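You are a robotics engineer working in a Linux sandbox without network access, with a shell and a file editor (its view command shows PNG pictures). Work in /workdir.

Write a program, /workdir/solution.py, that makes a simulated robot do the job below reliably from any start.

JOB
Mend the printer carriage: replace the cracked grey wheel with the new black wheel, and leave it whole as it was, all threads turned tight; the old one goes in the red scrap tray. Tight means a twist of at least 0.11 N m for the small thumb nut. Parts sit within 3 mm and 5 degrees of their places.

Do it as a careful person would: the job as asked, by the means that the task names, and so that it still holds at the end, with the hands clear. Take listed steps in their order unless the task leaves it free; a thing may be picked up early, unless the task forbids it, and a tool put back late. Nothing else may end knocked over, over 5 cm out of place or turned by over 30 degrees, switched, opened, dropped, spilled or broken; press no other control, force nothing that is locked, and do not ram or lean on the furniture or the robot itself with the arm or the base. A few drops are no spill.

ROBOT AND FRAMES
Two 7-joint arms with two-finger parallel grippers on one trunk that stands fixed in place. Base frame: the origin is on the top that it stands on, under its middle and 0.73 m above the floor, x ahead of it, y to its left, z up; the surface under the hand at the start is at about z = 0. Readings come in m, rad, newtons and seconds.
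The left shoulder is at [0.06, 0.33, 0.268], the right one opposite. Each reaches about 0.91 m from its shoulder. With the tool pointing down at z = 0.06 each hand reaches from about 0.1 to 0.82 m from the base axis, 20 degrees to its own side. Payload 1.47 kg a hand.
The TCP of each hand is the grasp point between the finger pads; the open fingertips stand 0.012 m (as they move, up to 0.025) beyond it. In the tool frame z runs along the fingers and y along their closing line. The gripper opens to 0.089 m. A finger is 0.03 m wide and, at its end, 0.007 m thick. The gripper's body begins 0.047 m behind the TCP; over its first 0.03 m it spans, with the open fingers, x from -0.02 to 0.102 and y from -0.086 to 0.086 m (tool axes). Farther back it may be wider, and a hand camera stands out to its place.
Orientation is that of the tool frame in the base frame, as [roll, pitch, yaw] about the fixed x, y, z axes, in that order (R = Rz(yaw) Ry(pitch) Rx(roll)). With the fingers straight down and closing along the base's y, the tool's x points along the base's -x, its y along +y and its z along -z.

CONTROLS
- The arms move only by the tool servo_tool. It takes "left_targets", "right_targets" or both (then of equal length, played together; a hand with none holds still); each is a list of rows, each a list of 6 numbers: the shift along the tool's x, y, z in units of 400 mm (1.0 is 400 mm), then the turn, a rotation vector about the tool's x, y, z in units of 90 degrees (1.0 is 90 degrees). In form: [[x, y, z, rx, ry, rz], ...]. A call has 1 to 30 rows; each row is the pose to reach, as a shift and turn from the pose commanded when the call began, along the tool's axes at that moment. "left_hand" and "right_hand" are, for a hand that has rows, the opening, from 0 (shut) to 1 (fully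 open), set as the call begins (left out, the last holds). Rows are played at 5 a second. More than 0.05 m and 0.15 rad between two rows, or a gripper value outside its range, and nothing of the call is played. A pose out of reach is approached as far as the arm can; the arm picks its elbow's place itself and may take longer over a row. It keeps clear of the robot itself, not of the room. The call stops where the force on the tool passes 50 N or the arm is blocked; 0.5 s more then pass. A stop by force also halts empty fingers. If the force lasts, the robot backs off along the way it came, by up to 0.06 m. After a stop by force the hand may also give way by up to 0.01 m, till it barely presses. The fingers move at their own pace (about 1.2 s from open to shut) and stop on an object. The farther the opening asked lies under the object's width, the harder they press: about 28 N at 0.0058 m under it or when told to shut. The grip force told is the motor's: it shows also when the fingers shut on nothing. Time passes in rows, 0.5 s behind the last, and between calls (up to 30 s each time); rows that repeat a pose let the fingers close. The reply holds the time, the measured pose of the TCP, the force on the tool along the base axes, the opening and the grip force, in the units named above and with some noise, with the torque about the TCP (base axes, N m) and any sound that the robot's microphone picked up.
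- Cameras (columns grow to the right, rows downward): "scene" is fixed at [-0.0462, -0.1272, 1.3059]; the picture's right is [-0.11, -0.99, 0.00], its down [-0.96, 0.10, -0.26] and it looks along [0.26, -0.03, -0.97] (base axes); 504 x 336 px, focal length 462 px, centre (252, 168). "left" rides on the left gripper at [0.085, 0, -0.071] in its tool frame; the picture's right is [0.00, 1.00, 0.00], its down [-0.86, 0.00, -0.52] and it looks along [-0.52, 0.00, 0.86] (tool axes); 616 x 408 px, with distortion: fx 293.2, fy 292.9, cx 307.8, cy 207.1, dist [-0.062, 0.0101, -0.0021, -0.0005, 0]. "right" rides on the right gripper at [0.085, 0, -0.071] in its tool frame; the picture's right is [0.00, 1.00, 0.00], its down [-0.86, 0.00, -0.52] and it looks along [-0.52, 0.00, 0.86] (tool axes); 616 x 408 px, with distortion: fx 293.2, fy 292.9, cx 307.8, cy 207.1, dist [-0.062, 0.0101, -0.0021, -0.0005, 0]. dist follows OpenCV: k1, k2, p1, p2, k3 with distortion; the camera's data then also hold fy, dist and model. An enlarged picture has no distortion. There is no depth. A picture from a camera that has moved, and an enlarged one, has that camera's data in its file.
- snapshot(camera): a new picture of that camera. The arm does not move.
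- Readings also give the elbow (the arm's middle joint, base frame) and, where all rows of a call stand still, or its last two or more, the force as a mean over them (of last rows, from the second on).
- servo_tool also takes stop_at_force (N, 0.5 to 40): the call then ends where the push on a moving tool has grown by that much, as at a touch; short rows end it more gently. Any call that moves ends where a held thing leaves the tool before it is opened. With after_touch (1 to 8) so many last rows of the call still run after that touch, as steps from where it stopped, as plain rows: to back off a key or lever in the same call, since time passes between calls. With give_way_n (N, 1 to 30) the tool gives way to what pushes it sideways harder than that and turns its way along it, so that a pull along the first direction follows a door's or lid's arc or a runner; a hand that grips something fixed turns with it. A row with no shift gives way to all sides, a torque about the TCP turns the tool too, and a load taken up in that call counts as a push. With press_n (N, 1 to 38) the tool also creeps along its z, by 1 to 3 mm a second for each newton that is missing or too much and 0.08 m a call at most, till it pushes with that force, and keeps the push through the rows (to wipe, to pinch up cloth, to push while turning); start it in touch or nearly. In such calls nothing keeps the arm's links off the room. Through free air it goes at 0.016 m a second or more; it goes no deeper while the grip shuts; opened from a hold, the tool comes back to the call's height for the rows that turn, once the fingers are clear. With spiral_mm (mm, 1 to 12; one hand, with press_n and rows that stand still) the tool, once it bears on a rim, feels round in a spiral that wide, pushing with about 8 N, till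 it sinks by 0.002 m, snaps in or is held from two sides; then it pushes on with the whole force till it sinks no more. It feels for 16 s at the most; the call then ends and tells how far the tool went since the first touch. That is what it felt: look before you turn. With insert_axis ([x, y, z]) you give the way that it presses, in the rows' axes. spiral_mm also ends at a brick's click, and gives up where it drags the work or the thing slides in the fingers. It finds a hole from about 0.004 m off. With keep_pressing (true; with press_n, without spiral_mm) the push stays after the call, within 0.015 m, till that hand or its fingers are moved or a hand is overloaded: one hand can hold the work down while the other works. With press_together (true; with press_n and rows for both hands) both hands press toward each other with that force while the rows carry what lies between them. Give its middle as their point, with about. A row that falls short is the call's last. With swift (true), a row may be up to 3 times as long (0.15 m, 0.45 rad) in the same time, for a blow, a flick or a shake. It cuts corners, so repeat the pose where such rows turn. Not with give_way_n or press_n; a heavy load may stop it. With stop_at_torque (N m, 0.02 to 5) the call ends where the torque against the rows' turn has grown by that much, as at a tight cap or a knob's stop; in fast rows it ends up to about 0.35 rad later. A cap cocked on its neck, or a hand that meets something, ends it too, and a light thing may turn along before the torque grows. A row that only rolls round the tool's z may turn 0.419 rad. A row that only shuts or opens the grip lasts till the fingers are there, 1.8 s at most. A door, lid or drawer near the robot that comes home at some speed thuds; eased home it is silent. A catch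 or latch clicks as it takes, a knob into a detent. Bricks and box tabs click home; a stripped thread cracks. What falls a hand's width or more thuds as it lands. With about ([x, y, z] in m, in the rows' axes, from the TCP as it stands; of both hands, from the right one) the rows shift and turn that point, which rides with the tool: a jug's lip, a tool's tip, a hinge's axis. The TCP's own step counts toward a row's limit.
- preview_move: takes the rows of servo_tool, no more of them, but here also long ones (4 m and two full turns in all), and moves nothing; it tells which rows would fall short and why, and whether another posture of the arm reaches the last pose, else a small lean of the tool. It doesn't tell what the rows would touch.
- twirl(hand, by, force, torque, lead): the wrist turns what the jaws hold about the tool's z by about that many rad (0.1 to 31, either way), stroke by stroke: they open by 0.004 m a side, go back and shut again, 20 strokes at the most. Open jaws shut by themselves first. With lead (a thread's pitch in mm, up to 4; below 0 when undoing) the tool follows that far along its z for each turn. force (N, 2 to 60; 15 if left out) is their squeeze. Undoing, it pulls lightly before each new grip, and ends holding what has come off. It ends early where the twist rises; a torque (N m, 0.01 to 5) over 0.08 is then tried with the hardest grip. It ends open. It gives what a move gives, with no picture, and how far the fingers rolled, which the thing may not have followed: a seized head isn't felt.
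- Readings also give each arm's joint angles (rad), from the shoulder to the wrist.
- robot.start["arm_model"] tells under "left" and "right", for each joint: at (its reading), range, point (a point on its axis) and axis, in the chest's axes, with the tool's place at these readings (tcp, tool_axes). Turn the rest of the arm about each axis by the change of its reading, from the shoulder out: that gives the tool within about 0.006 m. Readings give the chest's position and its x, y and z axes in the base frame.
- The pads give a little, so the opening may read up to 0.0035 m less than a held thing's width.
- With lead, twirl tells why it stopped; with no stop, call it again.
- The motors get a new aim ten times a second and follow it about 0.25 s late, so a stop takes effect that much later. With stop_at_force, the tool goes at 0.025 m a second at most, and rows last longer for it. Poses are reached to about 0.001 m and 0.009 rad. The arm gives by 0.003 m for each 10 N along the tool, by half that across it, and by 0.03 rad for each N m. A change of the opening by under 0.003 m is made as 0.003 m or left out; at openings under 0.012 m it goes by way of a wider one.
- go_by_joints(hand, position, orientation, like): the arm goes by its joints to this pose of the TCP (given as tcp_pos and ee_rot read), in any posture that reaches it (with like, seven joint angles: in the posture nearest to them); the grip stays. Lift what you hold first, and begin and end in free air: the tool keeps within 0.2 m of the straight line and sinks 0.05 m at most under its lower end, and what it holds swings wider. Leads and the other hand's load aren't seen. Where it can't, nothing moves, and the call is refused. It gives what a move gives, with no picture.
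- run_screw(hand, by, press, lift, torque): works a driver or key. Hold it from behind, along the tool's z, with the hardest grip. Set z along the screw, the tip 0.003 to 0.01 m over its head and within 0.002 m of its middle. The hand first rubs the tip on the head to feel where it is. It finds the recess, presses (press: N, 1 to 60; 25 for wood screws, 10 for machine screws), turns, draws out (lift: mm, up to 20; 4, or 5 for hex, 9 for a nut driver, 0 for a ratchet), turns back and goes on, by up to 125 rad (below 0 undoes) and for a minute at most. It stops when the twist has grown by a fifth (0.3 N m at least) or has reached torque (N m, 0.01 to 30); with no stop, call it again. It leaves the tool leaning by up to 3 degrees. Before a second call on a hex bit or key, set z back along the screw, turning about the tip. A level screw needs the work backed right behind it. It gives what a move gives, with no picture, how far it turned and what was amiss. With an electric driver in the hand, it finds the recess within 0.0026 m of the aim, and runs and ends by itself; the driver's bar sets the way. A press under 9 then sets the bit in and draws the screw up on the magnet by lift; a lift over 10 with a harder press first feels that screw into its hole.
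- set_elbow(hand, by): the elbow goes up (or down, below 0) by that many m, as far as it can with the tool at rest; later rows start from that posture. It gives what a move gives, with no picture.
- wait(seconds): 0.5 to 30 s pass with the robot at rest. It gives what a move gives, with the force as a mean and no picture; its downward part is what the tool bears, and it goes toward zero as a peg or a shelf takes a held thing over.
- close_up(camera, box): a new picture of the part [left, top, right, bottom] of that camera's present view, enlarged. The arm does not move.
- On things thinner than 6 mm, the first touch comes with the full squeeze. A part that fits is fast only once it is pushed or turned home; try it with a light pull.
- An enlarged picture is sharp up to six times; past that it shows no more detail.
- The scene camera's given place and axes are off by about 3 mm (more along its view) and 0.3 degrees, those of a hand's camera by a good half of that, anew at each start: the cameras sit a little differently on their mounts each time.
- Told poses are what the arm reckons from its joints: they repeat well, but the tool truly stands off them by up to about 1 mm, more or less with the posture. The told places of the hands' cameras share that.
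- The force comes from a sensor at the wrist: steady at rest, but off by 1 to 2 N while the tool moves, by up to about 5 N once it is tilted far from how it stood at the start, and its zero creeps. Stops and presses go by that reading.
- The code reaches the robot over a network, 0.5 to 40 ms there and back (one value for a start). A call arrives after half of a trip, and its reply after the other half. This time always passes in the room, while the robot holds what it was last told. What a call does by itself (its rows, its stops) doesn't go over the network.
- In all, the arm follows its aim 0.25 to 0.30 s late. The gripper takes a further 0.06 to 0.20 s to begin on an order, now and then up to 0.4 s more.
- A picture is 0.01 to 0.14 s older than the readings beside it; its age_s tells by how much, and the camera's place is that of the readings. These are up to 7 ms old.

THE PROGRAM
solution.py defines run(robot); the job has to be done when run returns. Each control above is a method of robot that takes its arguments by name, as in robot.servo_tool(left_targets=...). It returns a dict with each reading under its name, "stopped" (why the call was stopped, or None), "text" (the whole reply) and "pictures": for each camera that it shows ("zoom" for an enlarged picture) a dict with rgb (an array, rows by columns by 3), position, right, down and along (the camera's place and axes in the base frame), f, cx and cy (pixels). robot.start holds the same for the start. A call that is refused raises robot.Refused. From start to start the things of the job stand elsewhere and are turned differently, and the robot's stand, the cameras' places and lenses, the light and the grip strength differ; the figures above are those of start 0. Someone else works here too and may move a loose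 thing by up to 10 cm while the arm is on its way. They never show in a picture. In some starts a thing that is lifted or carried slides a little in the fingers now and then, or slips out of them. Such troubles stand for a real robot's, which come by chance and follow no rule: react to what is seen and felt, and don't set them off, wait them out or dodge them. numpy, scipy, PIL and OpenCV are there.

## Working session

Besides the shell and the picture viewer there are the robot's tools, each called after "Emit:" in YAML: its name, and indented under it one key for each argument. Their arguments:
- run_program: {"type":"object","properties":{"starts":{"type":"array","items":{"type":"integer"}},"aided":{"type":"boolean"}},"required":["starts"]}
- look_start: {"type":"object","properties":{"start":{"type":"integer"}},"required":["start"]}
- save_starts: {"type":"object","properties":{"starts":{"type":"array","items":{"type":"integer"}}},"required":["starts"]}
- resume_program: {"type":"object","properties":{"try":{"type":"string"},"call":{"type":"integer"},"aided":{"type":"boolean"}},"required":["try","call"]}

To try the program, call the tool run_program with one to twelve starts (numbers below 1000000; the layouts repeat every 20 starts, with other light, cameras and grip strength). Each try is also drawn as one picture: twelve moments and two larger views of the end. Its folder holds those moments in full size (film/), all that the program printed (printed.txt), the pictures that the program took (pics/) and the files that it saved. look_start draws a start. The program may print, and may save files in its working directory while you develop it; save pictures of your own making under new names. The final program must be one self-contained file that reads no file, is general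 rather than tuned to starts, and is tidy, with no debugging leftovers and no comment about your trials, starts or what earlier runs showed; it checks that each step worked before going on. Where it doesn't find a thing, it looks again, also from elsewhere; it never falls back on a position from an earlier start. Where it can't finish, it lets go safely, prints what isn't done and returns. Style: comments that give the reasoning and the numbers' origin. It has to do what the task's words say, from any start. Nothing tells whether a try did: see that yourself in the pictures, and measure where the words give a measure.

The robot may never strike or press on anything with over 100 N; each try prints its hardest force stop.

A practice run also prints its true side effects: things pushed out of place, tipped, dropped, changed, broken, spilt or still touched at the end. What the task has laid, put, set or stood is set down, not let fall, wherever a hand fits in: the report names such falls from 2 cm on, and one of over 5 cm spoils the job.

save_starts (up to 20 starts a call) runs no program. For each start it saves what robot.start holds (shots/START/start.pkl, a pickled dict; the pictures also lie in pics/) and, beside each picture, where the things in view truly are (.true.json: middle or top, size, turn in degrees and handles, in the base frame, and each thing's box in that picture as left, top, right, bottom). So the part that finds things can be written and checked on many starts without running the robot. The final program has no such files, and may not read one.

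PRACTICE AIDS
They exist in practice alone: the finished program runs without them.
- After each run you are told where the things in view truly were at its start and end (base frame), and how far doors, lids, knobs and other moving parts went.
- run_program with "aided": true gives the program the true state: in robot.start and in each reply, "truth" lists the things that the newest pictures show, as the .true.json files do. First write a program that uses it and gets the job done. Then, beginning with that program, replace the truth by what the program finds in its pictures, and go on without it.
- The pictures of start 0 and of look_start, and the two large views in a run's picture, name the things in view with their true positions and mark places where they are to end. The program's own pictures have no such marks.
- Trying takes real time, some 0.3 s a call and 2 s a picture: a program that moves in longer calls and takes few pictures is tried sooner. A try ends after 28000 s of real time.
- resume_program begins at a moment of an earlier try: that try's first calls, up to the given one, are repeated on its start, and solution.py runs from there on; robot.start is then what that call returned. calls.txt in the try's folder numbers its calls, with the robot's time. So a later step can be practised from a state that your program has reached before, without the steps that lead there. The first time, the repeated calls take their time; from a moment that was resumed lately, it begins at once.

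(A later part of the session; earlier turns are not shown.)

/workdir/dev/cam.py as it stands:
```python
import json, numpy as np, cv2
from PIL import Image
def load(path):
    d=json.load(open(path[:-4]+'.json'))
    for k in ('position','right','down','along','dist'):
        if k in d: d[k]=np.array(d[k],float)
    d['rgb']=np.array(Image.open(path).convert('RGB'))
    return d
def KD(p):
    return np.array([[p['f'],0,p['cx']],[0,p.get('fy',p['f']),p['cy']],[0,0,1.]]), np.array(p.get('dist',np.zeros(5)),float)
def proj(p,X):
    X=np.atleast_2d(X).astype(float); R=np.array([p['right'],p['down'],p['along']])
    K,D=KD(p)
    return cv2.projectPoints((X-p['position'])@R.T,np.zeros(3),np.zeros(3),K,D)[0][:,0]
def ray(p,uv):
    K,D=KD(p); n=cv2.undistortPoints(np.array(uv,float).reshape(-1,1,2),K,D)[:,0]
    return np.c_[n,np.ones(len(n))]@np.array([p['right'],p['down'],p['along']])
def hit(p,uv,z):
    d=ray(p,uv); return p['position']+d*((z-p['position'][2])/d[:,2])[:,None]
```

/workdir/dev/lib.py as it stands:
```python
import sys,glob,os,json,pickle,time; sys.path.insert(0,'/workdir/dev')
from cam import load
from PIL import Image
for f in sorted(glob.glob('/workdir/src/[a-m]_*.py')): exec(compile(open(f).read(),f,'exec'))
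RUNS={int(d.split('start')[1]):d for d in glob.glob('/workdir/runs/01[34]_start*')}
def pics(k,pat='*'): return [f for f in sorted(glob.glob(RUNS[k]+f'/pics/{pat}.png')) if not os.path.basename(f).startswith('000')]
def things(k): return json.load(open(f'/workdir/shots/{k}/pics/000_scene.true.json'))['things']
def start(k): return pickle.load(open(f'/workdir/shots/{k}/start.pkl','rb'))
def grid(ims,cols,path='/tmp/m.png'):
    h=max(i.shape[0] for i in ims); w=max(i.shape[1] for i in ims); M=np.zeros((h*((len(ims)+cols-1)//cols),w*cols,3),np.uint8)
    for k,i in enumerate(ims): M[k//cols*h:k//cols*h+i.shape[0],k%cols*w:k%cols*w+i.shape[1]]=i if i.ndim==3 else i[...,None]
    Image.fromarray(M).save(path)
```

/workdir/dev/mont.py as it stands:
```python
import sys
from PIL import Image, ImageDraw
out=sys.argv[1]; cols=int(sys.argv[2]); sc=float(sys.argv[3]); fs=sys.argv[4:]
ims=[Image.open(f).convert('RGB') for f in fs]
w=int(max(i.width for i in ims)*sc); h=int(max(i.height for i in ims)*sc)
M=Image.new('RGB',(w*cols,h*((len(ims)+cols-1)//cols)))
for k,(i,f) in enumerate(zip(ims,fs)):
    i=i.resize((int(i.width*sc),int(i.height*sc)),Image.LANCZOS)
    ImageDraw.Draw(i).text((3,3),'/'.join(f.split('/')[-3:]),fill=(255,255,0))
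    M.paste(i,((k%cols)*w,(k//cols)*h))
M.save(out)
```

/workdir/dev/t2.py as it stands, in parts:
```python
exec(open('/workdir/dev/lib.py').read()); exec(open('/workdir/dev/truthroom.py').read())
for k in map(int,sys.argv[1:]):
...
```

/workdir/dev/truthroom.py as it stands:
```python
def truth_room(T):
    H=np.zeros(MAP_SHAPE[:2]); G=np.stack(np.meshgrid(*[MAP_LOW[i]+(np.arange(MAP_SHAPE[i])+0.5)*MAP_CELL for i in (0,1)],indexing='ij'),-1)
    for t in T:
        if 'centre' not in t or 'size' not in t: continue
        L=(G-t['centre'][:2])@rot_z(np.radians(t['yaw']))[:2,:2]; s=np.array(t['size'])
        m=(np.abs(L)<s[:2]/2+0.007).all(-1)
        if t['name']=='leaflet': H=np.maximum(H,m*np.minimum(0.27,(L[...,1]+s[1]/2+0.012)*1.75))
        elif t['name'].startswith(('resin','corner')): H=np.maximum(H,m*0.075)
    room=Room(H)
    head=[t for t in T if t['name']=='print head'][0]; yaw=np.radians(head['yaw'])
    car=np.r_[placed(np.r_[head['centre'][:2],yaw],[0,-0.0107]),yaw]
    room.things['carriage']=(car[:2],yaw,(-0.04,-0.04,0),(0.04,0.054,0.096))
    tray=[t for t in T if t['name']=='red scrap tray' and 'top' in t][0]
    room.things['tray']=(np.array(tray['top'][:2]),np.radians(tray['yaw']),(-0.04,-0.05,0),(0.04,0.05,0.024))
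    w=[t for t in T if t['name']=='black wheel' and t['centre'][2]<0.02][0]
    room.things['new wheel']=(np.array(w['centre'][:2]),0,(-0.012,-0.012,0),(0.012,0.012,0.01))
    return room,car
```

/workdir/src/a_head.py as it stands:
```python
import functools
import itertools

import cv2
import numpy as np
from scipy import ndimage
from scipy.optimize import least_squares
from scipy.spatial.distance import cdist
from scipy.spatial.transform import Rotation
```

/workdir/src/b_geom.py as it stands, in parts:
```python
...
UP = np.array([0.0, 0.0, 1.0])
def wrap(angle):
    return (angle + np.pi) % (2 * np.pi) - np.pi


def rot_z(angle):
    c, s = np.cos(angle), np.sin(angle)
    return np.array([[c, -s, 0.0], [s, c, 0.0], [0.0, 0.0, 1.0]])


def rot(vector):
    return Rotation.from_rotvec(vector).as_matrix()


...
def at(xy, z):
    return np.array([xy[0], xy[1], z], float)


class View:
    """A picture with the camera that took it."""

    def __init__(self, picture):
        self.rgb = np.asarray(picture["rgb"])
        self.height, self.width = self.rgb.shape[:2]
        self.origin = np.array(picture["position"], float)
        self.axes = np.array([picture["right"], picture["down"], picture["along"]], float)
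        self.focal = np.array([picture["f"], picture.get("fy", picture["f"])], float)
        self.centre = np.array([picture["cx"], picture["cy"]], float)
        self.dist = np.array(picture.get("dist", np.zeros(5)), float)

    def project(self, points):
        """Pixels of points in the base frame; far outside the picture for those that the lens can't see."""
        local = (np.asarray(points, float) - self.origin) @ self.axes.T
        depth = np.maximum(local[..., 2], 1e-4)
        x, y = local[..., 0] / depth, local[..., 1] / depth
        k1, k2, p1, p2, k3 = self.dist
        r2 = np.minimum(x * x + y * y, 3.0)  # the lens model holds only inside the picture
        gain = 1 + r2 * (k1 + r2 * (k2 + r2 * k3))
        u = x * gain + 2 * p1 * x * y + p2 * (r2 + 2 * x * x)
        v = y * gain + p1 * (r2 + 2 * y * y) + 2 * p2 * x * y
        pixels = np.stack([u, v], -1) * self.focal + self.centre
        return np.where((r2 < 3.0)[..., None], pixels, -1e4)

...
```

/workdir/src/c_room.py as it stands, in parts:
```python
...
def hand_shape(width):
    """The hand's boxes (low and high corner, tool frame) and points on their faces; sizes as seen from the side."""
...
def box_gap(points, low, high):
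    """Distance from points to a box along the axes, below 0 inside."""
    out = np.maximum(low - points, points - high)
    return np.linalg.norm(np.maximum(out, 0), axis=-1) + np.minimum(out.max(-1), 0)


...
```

```bash
cd /workdir; python - <<'EOF'
import re
s=open('src/b_geom.py').read()
s=s.replace('''    """A picture with the camera that took it."""

    def __init__(self, picture):
        self.rgb = np.asarray(picture["rgb"])
        self.height, self.width = self.rgb.shape[:2]
        self.origin = np.array(picture["position"], float)
        self.axes = np.array([picture["right"], picture["down"], picture["along"]], float)
''','''    """A hand camera's picture, with the camera's place and the hand's pose and opening at that moment."""

    def __init__(self, picture, position, frame, opening):
        self.rgb = np.asarray(picture["rgb"])
        self.height, self.width = self.rgb.shape[:2]
        self.position, self.frame, self.opening = position, frame, opening
        self.origin = self.told_origin = np.array(picture["position"], float)
        self.axes = self.told_axes = np.array([picture["right"], picture["down"], picture["along"]], float)
''')
s=s.replace('''    def project(self, points):''','''    def mounted(self, error):
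        """Puts the camera where it truly sits: `error` is its shift and turn from the told place, in tool axes."""
        self.origin = self.told_origin + self.frame @ error[:3]
        self.axes = self.told_axes @ rot(self.frame @ error[3:]).T
        return self

    def project(self, points):''')
open('src/b_geom.py','w').write(s)
EOF
cat > src/e_survey.py <<'EOF'

# ----------------------------------------------------------------------------
# Overview: top views of the table, likely places of things, and a height map
# ----------------------------------------------------------------------------

FINE = 5  # top views have five cells to one of the height map


def top_grid():
    x, y = (MAP_LOW[i] + (np.arange(MAP_SHAPE[i] * FINE) + 0.5) * MAP_CELL / FINE for i in (0, 1))
    return np.stack(np.meshgrid(x, y, indexing="ij"), -1)


def ramp(value, zero, one):
    return np.clip((value - zero) / (one - zero), 0, 1)


def own_hand(view):
    """The pixels that the camera's own gripper covers."""
    mask = np.zeros((view.height, view.width), np.uint8)
    for low, high in hand_shape(round(view.opening, 3))[0][:6]:
        corners = np.array(list(itertools.product(*zip(low - 0.002, high + 0.002))))
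        corners[:, 2] = np.maximum(corners[:, 2], -0.05)  # what lies farther back is out of the picture
        pixels = view.project(view.position + corners @ view.frame.T)
        cv2.fillConvexPoly(mask, cv2.convexHull(pixels[pixels[:, 0] > -5e3].astype(np.int32)), 1)
    return mask > 0


def balanced(view):
    """The picture divided by the grey table's colour, which takes out exposure and colour cast."""
    x, y = np.meshgrid(np.arange(0.08, 0.45, 0.005), np.arange(-0.45, 0.45, 0.005))
    pixels = view.project(np.stack([x, y, 0 * x], -1))
    columns, rows = pixels[view.inside(pixels)].astype(int).T
    colours = view.rgb[rows, columns][~own_hand(view)[rows, columns]] if len(rows) > 200 else view.rgb.reshape(-1, 3)
    colours = colours[colours.min(1) > 0.65 * colours.max(1)]
    return view.rgb.astype(np.float32) / np.maximum(np.median(colours, axis=0), 10).astype(np.float32)


def top_views(views, z, likeness):
    """For each view, likeness(colours) laid out on the level z, and a weight that favours steep views."""
    grid = top_grid()
    points = np.dstack([grid, np.full(grid.shape[:2], z)])
    for view in views:
        pixels = view.project(points).astype(np.float32)
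        values = cv2.remap(likeness(balanced(view)).astype(np.float32), pixels, None, cv2.INTER_LINEAR)
        hidden = cv2.remap(own_hand(view).astype(np.uint8), pixels, None, cv2.INTER_NEAREST)
        steep = (view.origin[2] - z) / np.linalg.norm(points - view.origin, axis=-1)
        yield values, (view.inside(pixels, 2) & (hidden == 0) & (steep > 0.5)) * steep ** 4


def fused(views, z, likeness):
    """Only what truly lies at the level z adds up over several views; pictures on a leaflet smear out."""
    total, weights = 0.0, 1e-3
    for values, weight in top_views(views, z, likeness):
        total, weights = total + values * weight, weights + weight
    return (total / weights).astype(np.float32)


def warmth(rgb):
    """How far a colour is from grey toward red or yellow, and its hue between red (0) and yellow (1)."""
    red, green, blue = np.moveaxis(rgb, -1, 0)
    return (red - blue) / (red + blue + 0.2), (green - blue) / np.maximum(red - blue, 1e-3)


def is_orange_or_brass(rgb):
    strength, hue = warmth(rgb)
    return ramp(strength, 0.06, 0.2) * ramp(hue, 0.12, 0.25)


def is_brass(rgb):
    strength, hue = warmth(rgb)
    return ramp(strength, 0.04, 0.14) * ramp(hue, 0.45, 0.6)


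def is_red(rgb):
    strength, hue = warmth(rgb)
    return ramp(strength, 0.1, 0.25) * ramp(hue, 0.25, 0.12)


def contrast(rgb):
    """Brightness against the surroundings, which shadows and glare on the table leave alone."""
    grey = rgb.mean(-1)
    around = cv2.medianBlur(np.clip(grey * 80, 1, 255).astype(np.uint8), 61) / 80
    return grey / around


def is_dark(rgb):
    return ramp(contrast(rgb), 0.85, 0.55) * ramp(np.abs(warmth(rgb)[0]), 0.25, 0.15)


def is_marked(rgb):
    return ramp(np.abs(np.log(contrast(rgb) + 0.01)), 0.1, 0.3) * ramp(np.abs(warmth(rgb)[0]), 0.25, 0.15)


def in_plate(local):
    x, y = np.abs(local[..., 0]), local[..., 1]
    return ((x < 0.009) & (y > -0.009) & (y < 0.051)) | ((x < 0.037) & (y > 0.033) & (y < 0.051))


def in_plate_with_nuts(local):
    return in_plate(local) | (np.linalg.norm(local[..., None, :] - STUDS, axis=-1).min(-1) < NUT_RADIUS)


def in_ring(inner, outer):
    return lambda local: np.abs(np.linalg.norm(local, axis=-1) - (inner + outer) / 2) <= (outer - inner) / 2


def in_tray(local):
    return (np.abs(local) < TRAY_HALF).all(-1)


# kind: (level that it shows at, its colour, its shape, the yaws to try in degrees)
LOOKS = {"carriage": (0.081, is_orange_or_brass, in_plate_with_nuts, range(0, 360, 8)),
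         "plate": (0.009, is_orange_or_brass, in_plate, range(0, 360, 8)),
         "nut": (0.009, is_brass, in_ring(0, NUT_RADIUS), [0]),
         "black wheel": (0.007, is_dark, in_ring(0.007, WHEEL_RADIUS), [0]),
         "grey wheel": (0.007, is_marked, in_ring(0, WHEEL_RADIUS), [0]),
         "tray": (0.018, is_red, in_tray, range(0, 180, 6))}


def likely_places(kind, views, count=6):
    """Poses (x, y, yaw) where the kind's colour fills its shape and not the border round it, best first."""
    z, likeness, shape, yaws = LOOKS[kind]
    picture = fused(views, z, likeness)
    ticks = np.arange(-40, 41) * MAP_CELL / FINE
    offsets = np.stack(np.meshgrid(ticks, ticks, indexing="ij"), -1)
    scores = []
    for yaw in np.radians(yaws):
        inside = shape(offsets @ rot_z(yaw)[:2, :2])
        away = ndimage.distance_transform_edt(~ndimage.binary_fill_holes(inside))
        border = (away > 1.5) & (away < 7)
        scores.append(cv2.filter2D(picture, -1, (inside / inside.sum() - border / border.sum()).astype(np.float32)))
    best, turn = np.max(scores, axis=0), np.argmax(scores, axis=0)
    peaks = np.argwhere((best == ndimage.maximum_filter(best, 15)) & (best > 0.2))
    grid = top_grid()
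    found = [(best[i, j], np.r_[grid[i, j], np.radians(yaws[turn[i, j]])]) for i, j in peaks]
    return sorted(found, key=lambda item: -item[0])[:count]


def is_table(rgb):
    """Smooth, without colour, and neither as white as paper nor as dark as the mast."""
    grey = cv2.GaussianBlur(rgb.mean(-1), (0, 0), 1.2)
    smooth = cv2.GaussianBlur(rgb, (0, 0), 1.2)
    slope = np.hypot(*np.gradient(np.log(grey + 0.1)))
    plain = (slope < 0.035) & (np.ptp(smooth, axis=-1) < 0.06 + 0.12 * grey) & (grey > 0.3) & (grey < 1.5)
    return ndimage.binary_opening(plain, iterations=2)


def stereo_points(first, second):
    """Corners followed from one picture into the next and back, as points in space."""
    greys = [cv2.equalizeHist(cv2.cvtColor(v.rgb, cv2.COLOR_RGB2GRAY)) for v in (first, second)]
    plain = cv2.cvtColor(first.rgb, cv2.COLOR_RGB2GRAY)
    corners = cv2.goodFeaturesToTrack(plain, 1500, 0.01, 4, mask=(~own_hand(first)).astype(np.uint8))
    if corners is None:
        return np.zeros((0, 3))
    rays, points = first.rays(corners), []
    for level in (0.02, 0.12, 0.2):  # the tracker needs a first guess, so try low, middle and high ones
        reach = (level - first.origin[2]) / np.minimum(rays[:, 2], -0.2)
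        guess = second.project(first.origin + rays * reach[:, None]).astype(np.float32)[:, None]
        options = dict(winSize=(13, 13), maxLevel=1, flags=cv2.OPTFLOW_USE_INITIAL_FLOW)
        there, found, _ = cv2.calcOpticalFlowPyrLK(greys[0], greys[1], corners, guess, **options)
        patches = [np.array([cv2.getRectSubPix(grey, (9, 9), tuple(map(float, p)), patchType=cv2.CV_32F).ravel()
                             for p in np.clip(pixels[:, 0], 0, [first.width - 1, first.height - 1])])
                   for grey, pixels in zip(greys, (corners, there))]
        a, b = (p - p.mean(1, keepdims=True) for p in patches)
        alike = (a * b).sum(1) / np.sqrt((a * a).sum(1) * (b * b).sum(1) + 1e-6)
        others, base = second.rays(there), second.origin - first.origin
        normals = np.cross(rays, others)
        size = np.maximum(np.linalg.norm(normals, axis=1), 1e-6)
        reach = (np.cross(base, others) * normals).sum(1) / size ** 2
        meet = np.abs(normals @ base) / size < 0.002 * reach  # the rays pass within 0.6 pixel
        good = (found[:, 0] > 0) & second.inside(there[:, 0], 5) & (alike > 0.9) & meet & (reach > 0.1) & (reach < 0.7)
        points.append((first.origin + rays * reach[:, None])[good])
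    return np.vstack(points)


def leaning_boards(points):
    """Steep planes with many points on them, as (normal, offset, points): the leaflets on their stands."""
    random, boards = np.random.default_rng(0), []
    while len(points) > 100 and len(boards) < 3:
        best = np.zeros(len(points), bool)
        for _ in range(400):
            a = points[random.integers(len(points))]
            near = points[np.linalg.norm(points - a, axis=1) < 0.15]
            normal = np.cross(*(near[random.integers(len(near), size=2)] - a))
            normal /= np.linalg.norm(normal) + 1e-12
            on = (np.abs((points - a) @ normal) < 0.005) & (np.linalg.norm(points - a, axis=1) < 0.45)
            if 0.2 < abs(normal[2]) < 0.8 and on.sum() > best.sum():
                best = on
        if best.sum() < 80:
            break
        middle = points[best].mean(0)
        _, spread, axes = np.linalg.svd(points[best] - middle, full_matrices=False)
        normal = axes[2] * np.sign(axes[2, 2])
        if spread[1] / np.sqrt(best.sum()) > 0.015 and normal[2] < 0.8:
            boards.append((normal, normal @ middle, points[best]))
        points = points[~best]
    return boards


def height_map(sweeps, feet, things):
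    """Heights over the table, from rows of pictures taken a step apart. Known things are left out."""
    views = [view for sweep in sweeps for view in sweep]
    bare = sum((values > 0.9) * (weight > 0) for values, weight in top_views(views, 0.0, is_table))
    bare = (bare >= 1).reshape(MAP_SHAPE[0], FINE, MAP_SHAPE[1], FINE).mean((1, 3)) > 0.7
    # Whatever hides the table counts as 0.08 m high, a little over the tallest small things on the bench.
    heights = np.where(bare, 0.0, 0.08)
    grid = top_grid().reshape(MAP_SHAPE[0], FINE, MAP_SHAPE[1], FINE, 2).mean((1, 3))

    def is_known(xy, robot_radius):
        known = (cdist(xy, feet).min(1) < robot_radius) | ((xy[:, 0] < 0.09) & (np.abs(xy[:, 1]) < 0.07))
        for place, yaw, low, high in things.values():
            known |= box_gap((xy - place) @ rot_z(yaw)[:2, :2], np.array(low[:2]), np.array(high[:2])) < 0.025
        return known

    heights[is_known(grid.reshape(-1, 2), 0.08).reshape(heights.shape)] = 0.0
    points = np.vstack([stereo_points(*pair) for sweep in sweeps for pair in zip(sweep, sweep[1:])])
    points = points[(points[:, 2] > 0.025) & (points[:, 2] < 0.31) & ~is_known(points[:, :2], 0.16)]
    points = points[cKDTree(points).query(points, k=8)[0][:, -1] < 0.02]  # stray matches stand alone
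    for normal, offset, on in leaning_boards(points):
        # The printed part is not all of the sheet: it reaches 0.03 m farther each way, and 0.27 m up.
        along = np.array([-normal[1], normal[0]]) / np.hypot(*normal[:2])
        first, last = np.percentile(on[:, :2] @ along, [0.3, 99.7]) + [-0.03, 0.03]
        z = (offset - grid @ normal[:2]) / normal[2]
        under = (grid @ along > first) & (grid @ along < last) & (z > -0.01) & (z < 0.35)
        heights[under] = np.minimum(z[under] + 0.015, 0.28)
        points = points[np.abs(points @ normal - offset) > 0.02]
    cells = ((points[:, :2] - MAP_LOW[:2]) / MAP_CELL).astype(int)
    within = ((cells >= 0) & (cells < MAP_SHAPE[:2])).all(1)
    tall = np.zeros_like(heights)
    np.maximum.at(tall, tuple(cells[within].T), points[within, 2] + 0.01)
    return np.maximum(heights, np.where(bare, 0.0, ndimage.maximum_filter(tall, 3)))
EOF
sed -i 's/^from scipy.spatial.distance/from scipy.spatial import cKDTree\nfrom scipy.spatial.distance/' src/a_head.py
cat >> dev/lib.py <<'EOF'
def hview(f,opening=0.089):
    p=load(f); A=np.array([p['right'],p['down'],p['along']])
    if 'zoom' in f:
        g=sorted(x for x in glob.glob(os.path.dirname(f)+'/*.png') if x<f and 'zoom' not in x)[-1]; q=load(g); A=np.array([q['right'],q['down'],q['along']])
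    c,s=np.cos(np.radians(31.3)),np.sin(np.radians(31.3))
    F=A.T@np.array([[0,1,0],[-c,0,-s],[-s,0,c]]); U,_,V=np.linalg.svd(F); F=U@V
    return View(p,p['position']-F@[0.085,0,-0.071],F,opening)
def sweeps(k): return [[hview(f) for f in pics(k,'*_'+h)[:6]] for h in ('left','right')]
EOF
cat > dev/t3.py <<'EOF'
exec(open('/workdir/dev/lib.py').read()); exec(open('/workdir/dev/truthroom.py').read())
out=[]
for k in map(int,sys.argv[2:]):
    S=sweeps(k); V=S[0]+S[1]; room,car=truth_room(things(k)); t=time.time(); line=f'{k}'
    for kind,name in (('carriage','carriage'),('tray','tray'),('black wheel','new wheel')):
        L=likely_places(kind,V); th=room.things[name]
        d=(L[0][1][:2]-th[0])*1000; da=np.degrees(wrap((L[0][1][2]-th[1])*(2 if kind=='tray' else 1)))/(2 if kind=='tray' else 1)
        line+=f' | {kind[:5]} {d.round()} {da:.0f} '+str([round(float(x[0]),2) for x in L[:3]])
    H=height_map(S,np.array([[0.06,0.33],[0.06,-0.33]]),room.things)
    print(line,round(time.time()-t,1))
    im=cv2.applyColorMap((H/0.3*255).astype(np.uint8),cv2.COLORMAP_TURBO)[...,::-1].copy(); im=cv2.resize(im,None,fx=3.5,fy=3.5,interpolation=cv2.INTER_NEAREST)
    m=cv2.resize((room.heights>0).astype(np.uint8),None,fx=3.5,fy=3.5,interpolation=cv2.INTER_NEAREST)
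    cv2.drawContours(im,cv2.findContours(m,cv2.RETR_LIST,cv2.CHAIN_APPROX_NONE)[0],-1,(255,255,255),1)
    im=im[::-1,::-1].copy(); cv2.putText(im,str(k),(200,290),0,0.7,(255,255,255),2); out.append(im)
grid(out,4,sys.argv[1])
EOF
python dev/t3.py /tmp/a.png 0 1 2 3 4 6 7 8 > /tmp/a & python dev/t3.py /tmp/b.png 9 10 11 12 14 16 18 19 > /tmp/b; wait; cat /tmp/a /tmp/b; python dev/mont.py /tmp/m.png 1 1 /tmp/a.png /tmp/b.png
```

```text
Traceback (most recent call last):
  File "/workdir/dev/t3.py", line 9, in <module>
    H=height_map(S,np.array([[0.06,0.33],[0.06,-0.33]]),room.things)
  File "/workdir/src/e_survey.py", line 217, in height_map
    points = np.vstack([stereo_points(*pair) for sweep in sweeps for pair in zip(sweep, sweep[1:])])
                        ~~~~~~~~~~~~~^^^^^^^
  File "/workdir/src/e_survey.py", line 161, in stereo_points
    there, found, _ = cv2.calcOpticalFlowPyrLK(greys[0], greys[1], corners, guess, **options)
                      ~~~~~~~~~~~~~~~~~~~~~~~~^^^^^^^^^^^^^^^^^^^^^^^^^^^^^^^^^^^^^^^^^^^^^^^
cv2.error: OpenCV(4.12.0) :-1: error: (-5:Bad argument) in function 'calcOpticalFlowPyrLK'
> Overload resolution failed:
>  - Layout of the output array nextPts is incompatible with cv::Mat
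>  - Expected Ptr<cv::UMat> for argument 'nextPts'

Traceback (most recent call last):
  File "/workdir/dev/t3.py", line 9, in <module>
    H=height_map(S,np.array([[0.06,0.33],[0.06,-0.33]]),room.things)
  File "/workdir/src/e_survey.py", line 217, in height_map
    points = np.vstack([stereo_points(*pair) for sweep in sweeps for pair in zip(sweep, sweep[1:])])
                        ~~~~~~~~~~~~~^^^^^^^
  File "/workdir/src/e_survey.py", line 161, in stereo_points
    there, found, _ = cv2.calcOpticalFlowPyrLK(greys[0], greys[1], corners, guess, **options)
                      ~~~~~~~~~~~~~~~~~~~~~~~~^^^^^^^^^^^^^^^^^^^^^^^^^^^^^^^^^^^^^^^^^^^^^^^
cv2.error: OpenCV(4.12.0) :-1: error: (-5:Bad argument) in function 'calcOpticalFlowPyrLK'
> Overload resolution failed:
>  - Layout of the output array nextPts is incompatible with cv::Mat
>  - Expected Ptr<cv::UMat> for argument 'nextPts'

Traceback (most recent call last):
  File "/workdir/dev/mont.py", line 4, in <module>
    ims=[Image.open(f).convert('RGB') for f in fs]
         ~~~~~~~~~~^^^
FileNotFoundError: [Errno 2] No such file or directory: '/tmp/a.png'
```

View /tmp/m.png

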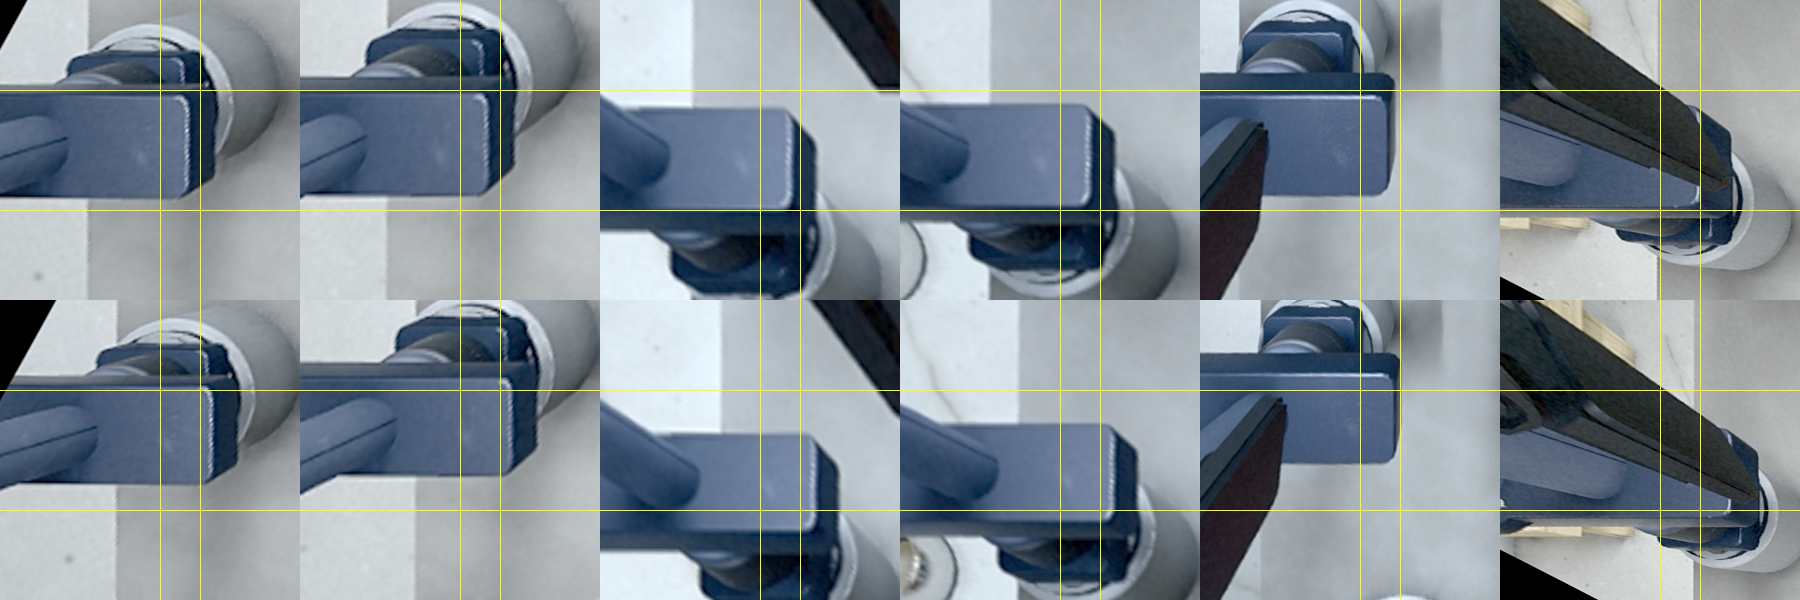

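```bash
cd /workdir; sed -i 's/guess = second.project(first.origin + rays \* reach\[:, None\]).astype(np.float32)\[:, None\]/guess = second.project(first.origin + rays * reach[:, None]).astype(np.float32).reshape(-1, 1, 2)/' src/e_survey.py
python dev/t3.py /tmp/a.png 0 1 2 3 4 6 7 8 > /tmp/a & python dev/t3.py /tmp/b.png 9 10 11 12 14 16 18 19 > /tmp/b; wait; cat /tmp/a /tmp/b; python dev/mont.py /tmp/m.png 1 0.85 /tmp/a.png /tmp/b.png
```

```text
0 | carri [ 159. -266.] -64 [0.8, 0.75, 0.63] | tray [-1. -1.] -1 [0.88] | black [ 602. -526.] 0 [0.67, 0.65, 0.56] 6.5
1 | carri [ 279. -287.] -39 [0.8, 0.63, 0.61] | tray [ 3. -2.] -1 [0.86] | black [232. 621.] 0 [0.62, 0.59, 0.46] 5.8
2 | carri [-1. -3.] -1 [0.7, 0.67, 0.57] | tray [1. 1.] -5 [0.84] | black [-133. -515.] 0 [0.74, 0.57, 0.54] 5.7
3 | carri [ 163. -242.] 40 [0.82, 0.78, 0.67] | tray [ 1. -1.] 3 [0.9] | black [427. 714.] 0 [0.59, 0.54, 0.47] 5.7
4 | carri [262.  34.] -71 [0.8, 0.71, 0.63] | tray [-0. -3.] 1 [0.87] | black [   6. -292.] 0 [0.59, 0.58, 0.52] 5.9
6 | carri [ 2. -2.] 3 [0.81, 0.7, 0.64] | tray [ 3. -1.] 6 [0.73] | black [435. 734.] 0 [0.59, 0.5, 0.48] 5.8
7 | carri [242. -45.] -33 [0.67, 0.61, 0.55] | tray [2. 1.] -2 [0.9] | black [-122. -510.] 0 [0.52, 0.49, 0.48] 5.8
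8 | carri [ 3. -2.] 2 [0.85, 0.74, 0.62] | tray [1. 0.] 0 [0.7] | black [329. 668.] 0 [0.67, 0.64, 0.57] 6.4
9 | carri [ 4. -1.] 0 [0.77, 0.72, 0.63] | tray [ 3. -2.] 5 [0.77] | black [3. 0.] 0 [0.54, 0.53, 0.49] 6.3
10 | carri [ 203. -128.] 75 [0.7, 0.59, 0.58] | tray [2. 0.] 1 [0.73] | black [370. 519.] 0 [0.62, 0.6, 0.57] 5.9
11 | carri [ 310. -232.] 2 [0.7, 0.59, 0.56] | tray [ 3. -4.] -3 [0.72] | black [297. 609.] 0 [0.62, 0.53, 0.5] 5.9
12 | carri [ 3. -0.] 1 [0.79, 0.71, 0.65] | tray [3. 0.] -2 [0.88] | black [377. 773.] 0 [0.63, 0.49, 0.46] 5.7
14 | carri [ 347. -254.] -6 [0.82, 0.73, 0.67] | tray [ 4. -0.] 1 [0.85] | black [252. 752.] 0 [0.61, 0.54, 0.5] 5.8
16 | carri [4. 3.] 0 [0.59, 0.59, 0.55] | tray [0. 1.] 0 [0.79] | black [316. 477.] 0 [0.72, 0.68, 0.66] 5.9
18 | carri [ 2. -4.] 5 [0.77, 0.74, 0.58] | tray [ 0. -2.] 5 [0.72] | black [446. 712.] 0 [0.52, 0.51, 0.49] 5.9
19 | carri [ 2. -3.] 2 [0.85, 0.77, 0.62] | tray [ 1. -1.] -6 [0.69] | black [-339. -232.] 0 [0.6, 0.57, 0.56] 6.1
```

```bash
cd /workdir; python - <<'EOF'
s=open('src/e_survey.py').read()
s=s.replace('''def top_views(views, z, likeness):''','''class Board:
    """A leaflet that leans back on its stand, from points on its printed side."""

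    def __init__(self, points):
        middle = points.mean(0)
        normal = np.linalg.svd(points - middle, full_matrices=False)[2][2]
        self.normal = normal * np.sign(normal[2])
        self.offset = self.normal @ middle
        self.along = np.cross(UP, self.normal) / np.hypot(*self.normal[:2])
        # The sheet reaches up to 0.03 m beyond its print on each side, and 0.27 m up.
        self.first, self.last = np.percentile(points @ self.along, [0.3, 99.7]) + [-0.03, 0.03]

    def height(self, xy):
        """Its height over places on the table, 0 beside it."""
        z, along = (self.offset - xy @ self.normal[:2]) / self.normal[2], xy @ self.along[:2]
        return np.where((along > self.first) & (along < self.last) & (z < 0.35), np.clip(z + 0.015, 0, 0.28), 0.0)

    def hides(self, eye, points):
        before, behind = eye @ self.normal - self.offset, points @ self.normal - self.offset
        crossing = eye + (points - eye) * (before / np.where(before == behind, 1, before - behind))[..., None]
        height = self.height(crossing[..., :2])
        return (height > 0) & (crossing[..., 2] < eye[2]) & ((before * behind < 0) | (self.height(points[..., :2]) > 0))


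def top_views(views, boards, z, likeness):''')
s=s.replace('''        steep = (view.origin[2] - z)''','''        for board in boards:
            hidden |= board.hides(view.origin, points)
        steep = (view.origin[2] - z)''')
s=s.replace('''def fused(views, z, likeness):
    """Only what truly lies at the level z adds up over several views; pictures on a leaflet smear out."""
    total, weights = 0.0, 1e-3
    for values, weight in top_views(views, z, likeness):''','''def fused(views, boards, z, likeness):
    """The weighted mean of the top views. What few of them show, and at a slant, counts for less."""
    total, weights = 0.0, 0.03 * len(views)
    for values, weight in top_views(views, boards, z, likeness):''')
s=s.replace('def likely_places(kind, views, count=6)','def likely_places(kind, views, boards, count=6)').replace('picture = fused(views, z, likeness)','picture = fused(views, boards, z, likeness)')
s=s.replace('''    peaks = np.argwhere''','''    if "wheel" in kind:  # any dark spot would pass for a wheel, but a loose wheel has bare table round it
        border = in_ring(0.02, 0.028)(offsets)
        best *= cv2.filter2D(fused(views, boards, 0.0, is_table), -1, (border / border.sum()).astype(np.float32)) ** 0.5
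    peaks = np.argwhere''').replace("(best > 0.2))","(best > 0.12))")
s=s.replace("cv2.filter2D(fused(views, boards, 0.0, is_table), -1, (border / border.sum()).astype(np.float32)) ** 0.5","np.abs(cv2.filter2D(fused(views, boards, 0.0, is_table), -1, border / border.sum())) ** 0.5")
a=s.index('def leaning_boards'); 
s=s[:a]+'''def raised_points(sweeps, feet):
    """Points above the table and off the robot, from rows of pictures taken a step apart."""
    points = np.vstack([stereo_points(*pair) for sweep in sweeps for pair in zip(sweep, sweep[1:])])
    points = points[(points[:, 2] > 0.025) & (points[:, 2] < 0.31) & ~on_robot(points[:, :2], feet, 0.16)]
    return points[cKDTree(points).query(points, k=8)[0][:, -1] < 0.02]  # stray matches stand alone


def on_robot(xy, feet, radius):
    return (cdist(xy, feet).min(1) < radius) | ((xy[:, 0] < 0.09) & (np.abs(xy[:, 1]) < 0.07))


def leaning_boards(points):
    """Steep planes that many of the points lie on."""
    random, boards = np.random.default_rng(0), []
    while len(points) > 100 and len(boards) < 3:
        best = np.zeros(len(points), bool)
        for _ in range(400):
            a = points[random.integers(len(points))]
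            distance = np.linalg.norm(points - a, axis=1)
            near = points[distance < 0.15]
            normal = np.cross(*(near[random.integers(len(near), size=2)] - a))
            normal /= np.linalg.norm(normal) + 1e-12
            on = (np.abs((points - a) @ normal) < 0.005) & (distance < 0.45)
            if 0.2 < abs(normal[2]) < 0.8 and on.sum() > best.sum():
                best = on
        if best.sum() < 80:
            break
        # Points far along the plane from the rest belong to something else that happens to line up.
        links = cKDTree(points[best]).sparse_distance_matrix(cKDTree(points[best]), 0.06)
        groups = connected_components(links, directed=False)[1]
        best[best] = groups == np.argmax(np.bincount(groups))
        if best.sum() >= 80 and np.ptp(points[best, 2]) > 0.08:
            boards.append(Board(points[best]))
        points = points[~best]
    return boards


def height_map(views, points, boards, feet, things):
    """Heights over the table. The robot and the job's things are left out: they have shapes of their own."""
    bare = sum((values > 0.9) * (weight > 0) for values, weight in top_views(views, boards, 0.0, is_table))
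    bare = (bare >= 1).reshape(MAP_SHAPE[0], FINE, MAP_SHAPE[1], FINE).mean((1, 3)) > 0.7
    grid = top_grid().reshape(MAP_SHAPE[0], FINE, MAP_SHAPE[1], FINE, 2).mean((1, 3))
    for place, yaw, low, high in things.values():
        bare |= box_gap((grid - place) @ rot_z(yaw)[:2, :2], np.array(low[:2]), np.array(high[:2])) < 0.025
    bare |= on_robot(grid.reshape(-1, 2), feet, 0.085).reshape(bare.shape)
    for board in boards:
        points = points[np.abs(points @ board.normal - board.offset) > 0.02]
    cells = ((points[:, :2] - MAP_LOW[:2]) / MAP_CELL).astype(int)
    within = ((cells >= 0) & (cells < MAP_SHAPE[:2])).all(1)
    # Whatever hides the table counts as 0.08 m high at least, a little over the small things on the bench.
    heights = np.full(MAP_SHAPE[:2], 0.08)
    np.maximum.at(heights, tuple(cells[within].T), points[within, 2] + 0.01)
    heights = np.where(bare, 0.0, ndimage.maximum_filter(heights, 3))
    for board in boards:
        heights = np.where(board.height(grid) > 0, board.height(grid), heights)
    return heights
'''
open('src/e_survey.py','w').write(s)
s=open('dev/t3.py').read()
s=s.replace("line=f'{k}'","line=f'{k}'; feet=np.array([[0.06,0.33],[0.06,-0.33]]); P=raised_points(S,feet); Bd=leaning_boards(P); line+=f' {len(P)} {len(Bd)}'").replace("likely_places(kind,V)","likely_places(kind,V,Bd)").replace("height_map(S,np.array([[0.06,0.33],[0.06,-0.33]]),room.things)","height_map(V,P,Bd,feet,room.things)")
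open('dev/t3.py','w').write(s)
EOF
sed -i 's/^from scipy.spatial import cKDTree/from scipy.sparse.csgraph import connected_components\nfrom scipy.spatial import cKDTree/' src/a_head.py
python dev/t3.py /tmp/a.png 0 1 2 3 4 6 7 8 > /tmp/a & python dev/t3.py /tmp/b.png 9 10 11 12 14 16 18 19 > /tmp/b; wait; cat /tmp/a /tmp/b; python dev/mont.py /tmp/m.png 1 0.85 /tmp/a.png /tmp/b.png
```

```text
0 2109 3 | carri [-1.  0.] 0 [0.7, 0.58, 0.58] | tray [-1. -1.] -1 [0.81] | black [-2.  0.] 0 [0.34, 0.31, 0.3] 15.7
1 2950 3 | carri [1. 1.] 1 [0.58, 0.49, 0.46] | tray [ 3. -2.] -1 [0.8] | black [ 2. -3.] 0 [0.32, 0.29, 0.29] 12.9
2 1415 3 | carri [-1. -3.] -1 [0.6, 0.57, 0.49] | tray [1. 1.] -5 [0.79] | black [-1. -1.] 0 [0.39, 0.26, 0.26] 10.4
3 2960 3 | carri [-1. -4.] 0 [0.73, 0.59, 0.56] | tray [ 1. -1.] 3 [0.82] | black [ 99. 464.] 0 [0.3, 0.28, 0.28] 11.2
4 2764 3 | carri [ 2. -4.] 1 [0.64, 0.53, 0.47] | tray [-0. -3.] 1 [0.82] | black [   6. -292.] 0 [0.33, 0.32, 0.31] 13.1
6 2987 3 | carri [ 2. -2.] 3 [0.75, 0.59, 0.56] | tray [ 3. -1.] 6 [0.66] | black [137. 492.] 0 [0.31, 0.29, 0.29] 13.6
7 3356 3 | carri [ 4. -1.] -1 [0.56, 0.44, 0.44] | tray [0. 1.] 4 [0.84] | black [2. 4.] 0 [0.36, 0.32, 0.28] 12.9
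8 2504 3 | carri [ 3. -2.] 2 [0.77, 0.57, 0.55] | tray [1. 0.] 0 [0.65] | black [ 3. -0.] 0 [0.33, 0.33, 0.31] 12.1
9 2291 3 | carri [ 4. -1.] 0 [0.72, 0.59, 0.55] | tray [ 3. -2.] 5 [0.73] | black [3. 0.] 0 [0.48, 0.29, 0.28] 17.6
10 2006 3 | carri [11. -4.] -5 [0.52, 0.48, 0.43] | tray [2. 0.] 1 [0.69] | black [112. 269.] 0 [0.31, 0.3, 0.3] 14.8
11 3120 3 | carri [ 6. -2.] 2 [0.54, 0.43, 0.42] | tray [ 3. -4.] -3 [0.67] | black [-21. 423.] 0 [0.3, 0.3, 0.28] 11.6
12 2046 3 | carri [ 3. -0.] 1 [0.73, 0.6, 0.58] | tray [3. 0.] -2 [0.81] | black [ 39. 511.] 0 [0.3, 0.3, 0.26] 12.7
14 2702 3 | carri [ 7. -2.] 2 [0.61, 0.49, 0.46] | tray [ 4. -0.] 1 [0.8] | black [ 2. -0.] 0 [0.42, 0.3, 0.28] 11.6
16 2518 3 | carri [4. 3.] 0 [0.55, 0.45, 0.41] | tray [0. 1.] 0 [0.73] | black [0. 1.] 0 [0.53, 0.33, 0.27] 11.7
18 3129 3 | carri [ 2. -4.] 5 [0.72, 0.54, 0.54] | tray [ 0. -2.] 5 [0.65] | black [188. 394.] 0 [0.28, 0.28, 0.28] 12.4
19 3136 3 | carri [ 2. -3.] 2 [0.77, 0.57, 0.55] | tray [ 1. -1.] -6 [0.61] | black [ 1. -2.] 0 [0.5, 0.37, 0.33] 11.8
```

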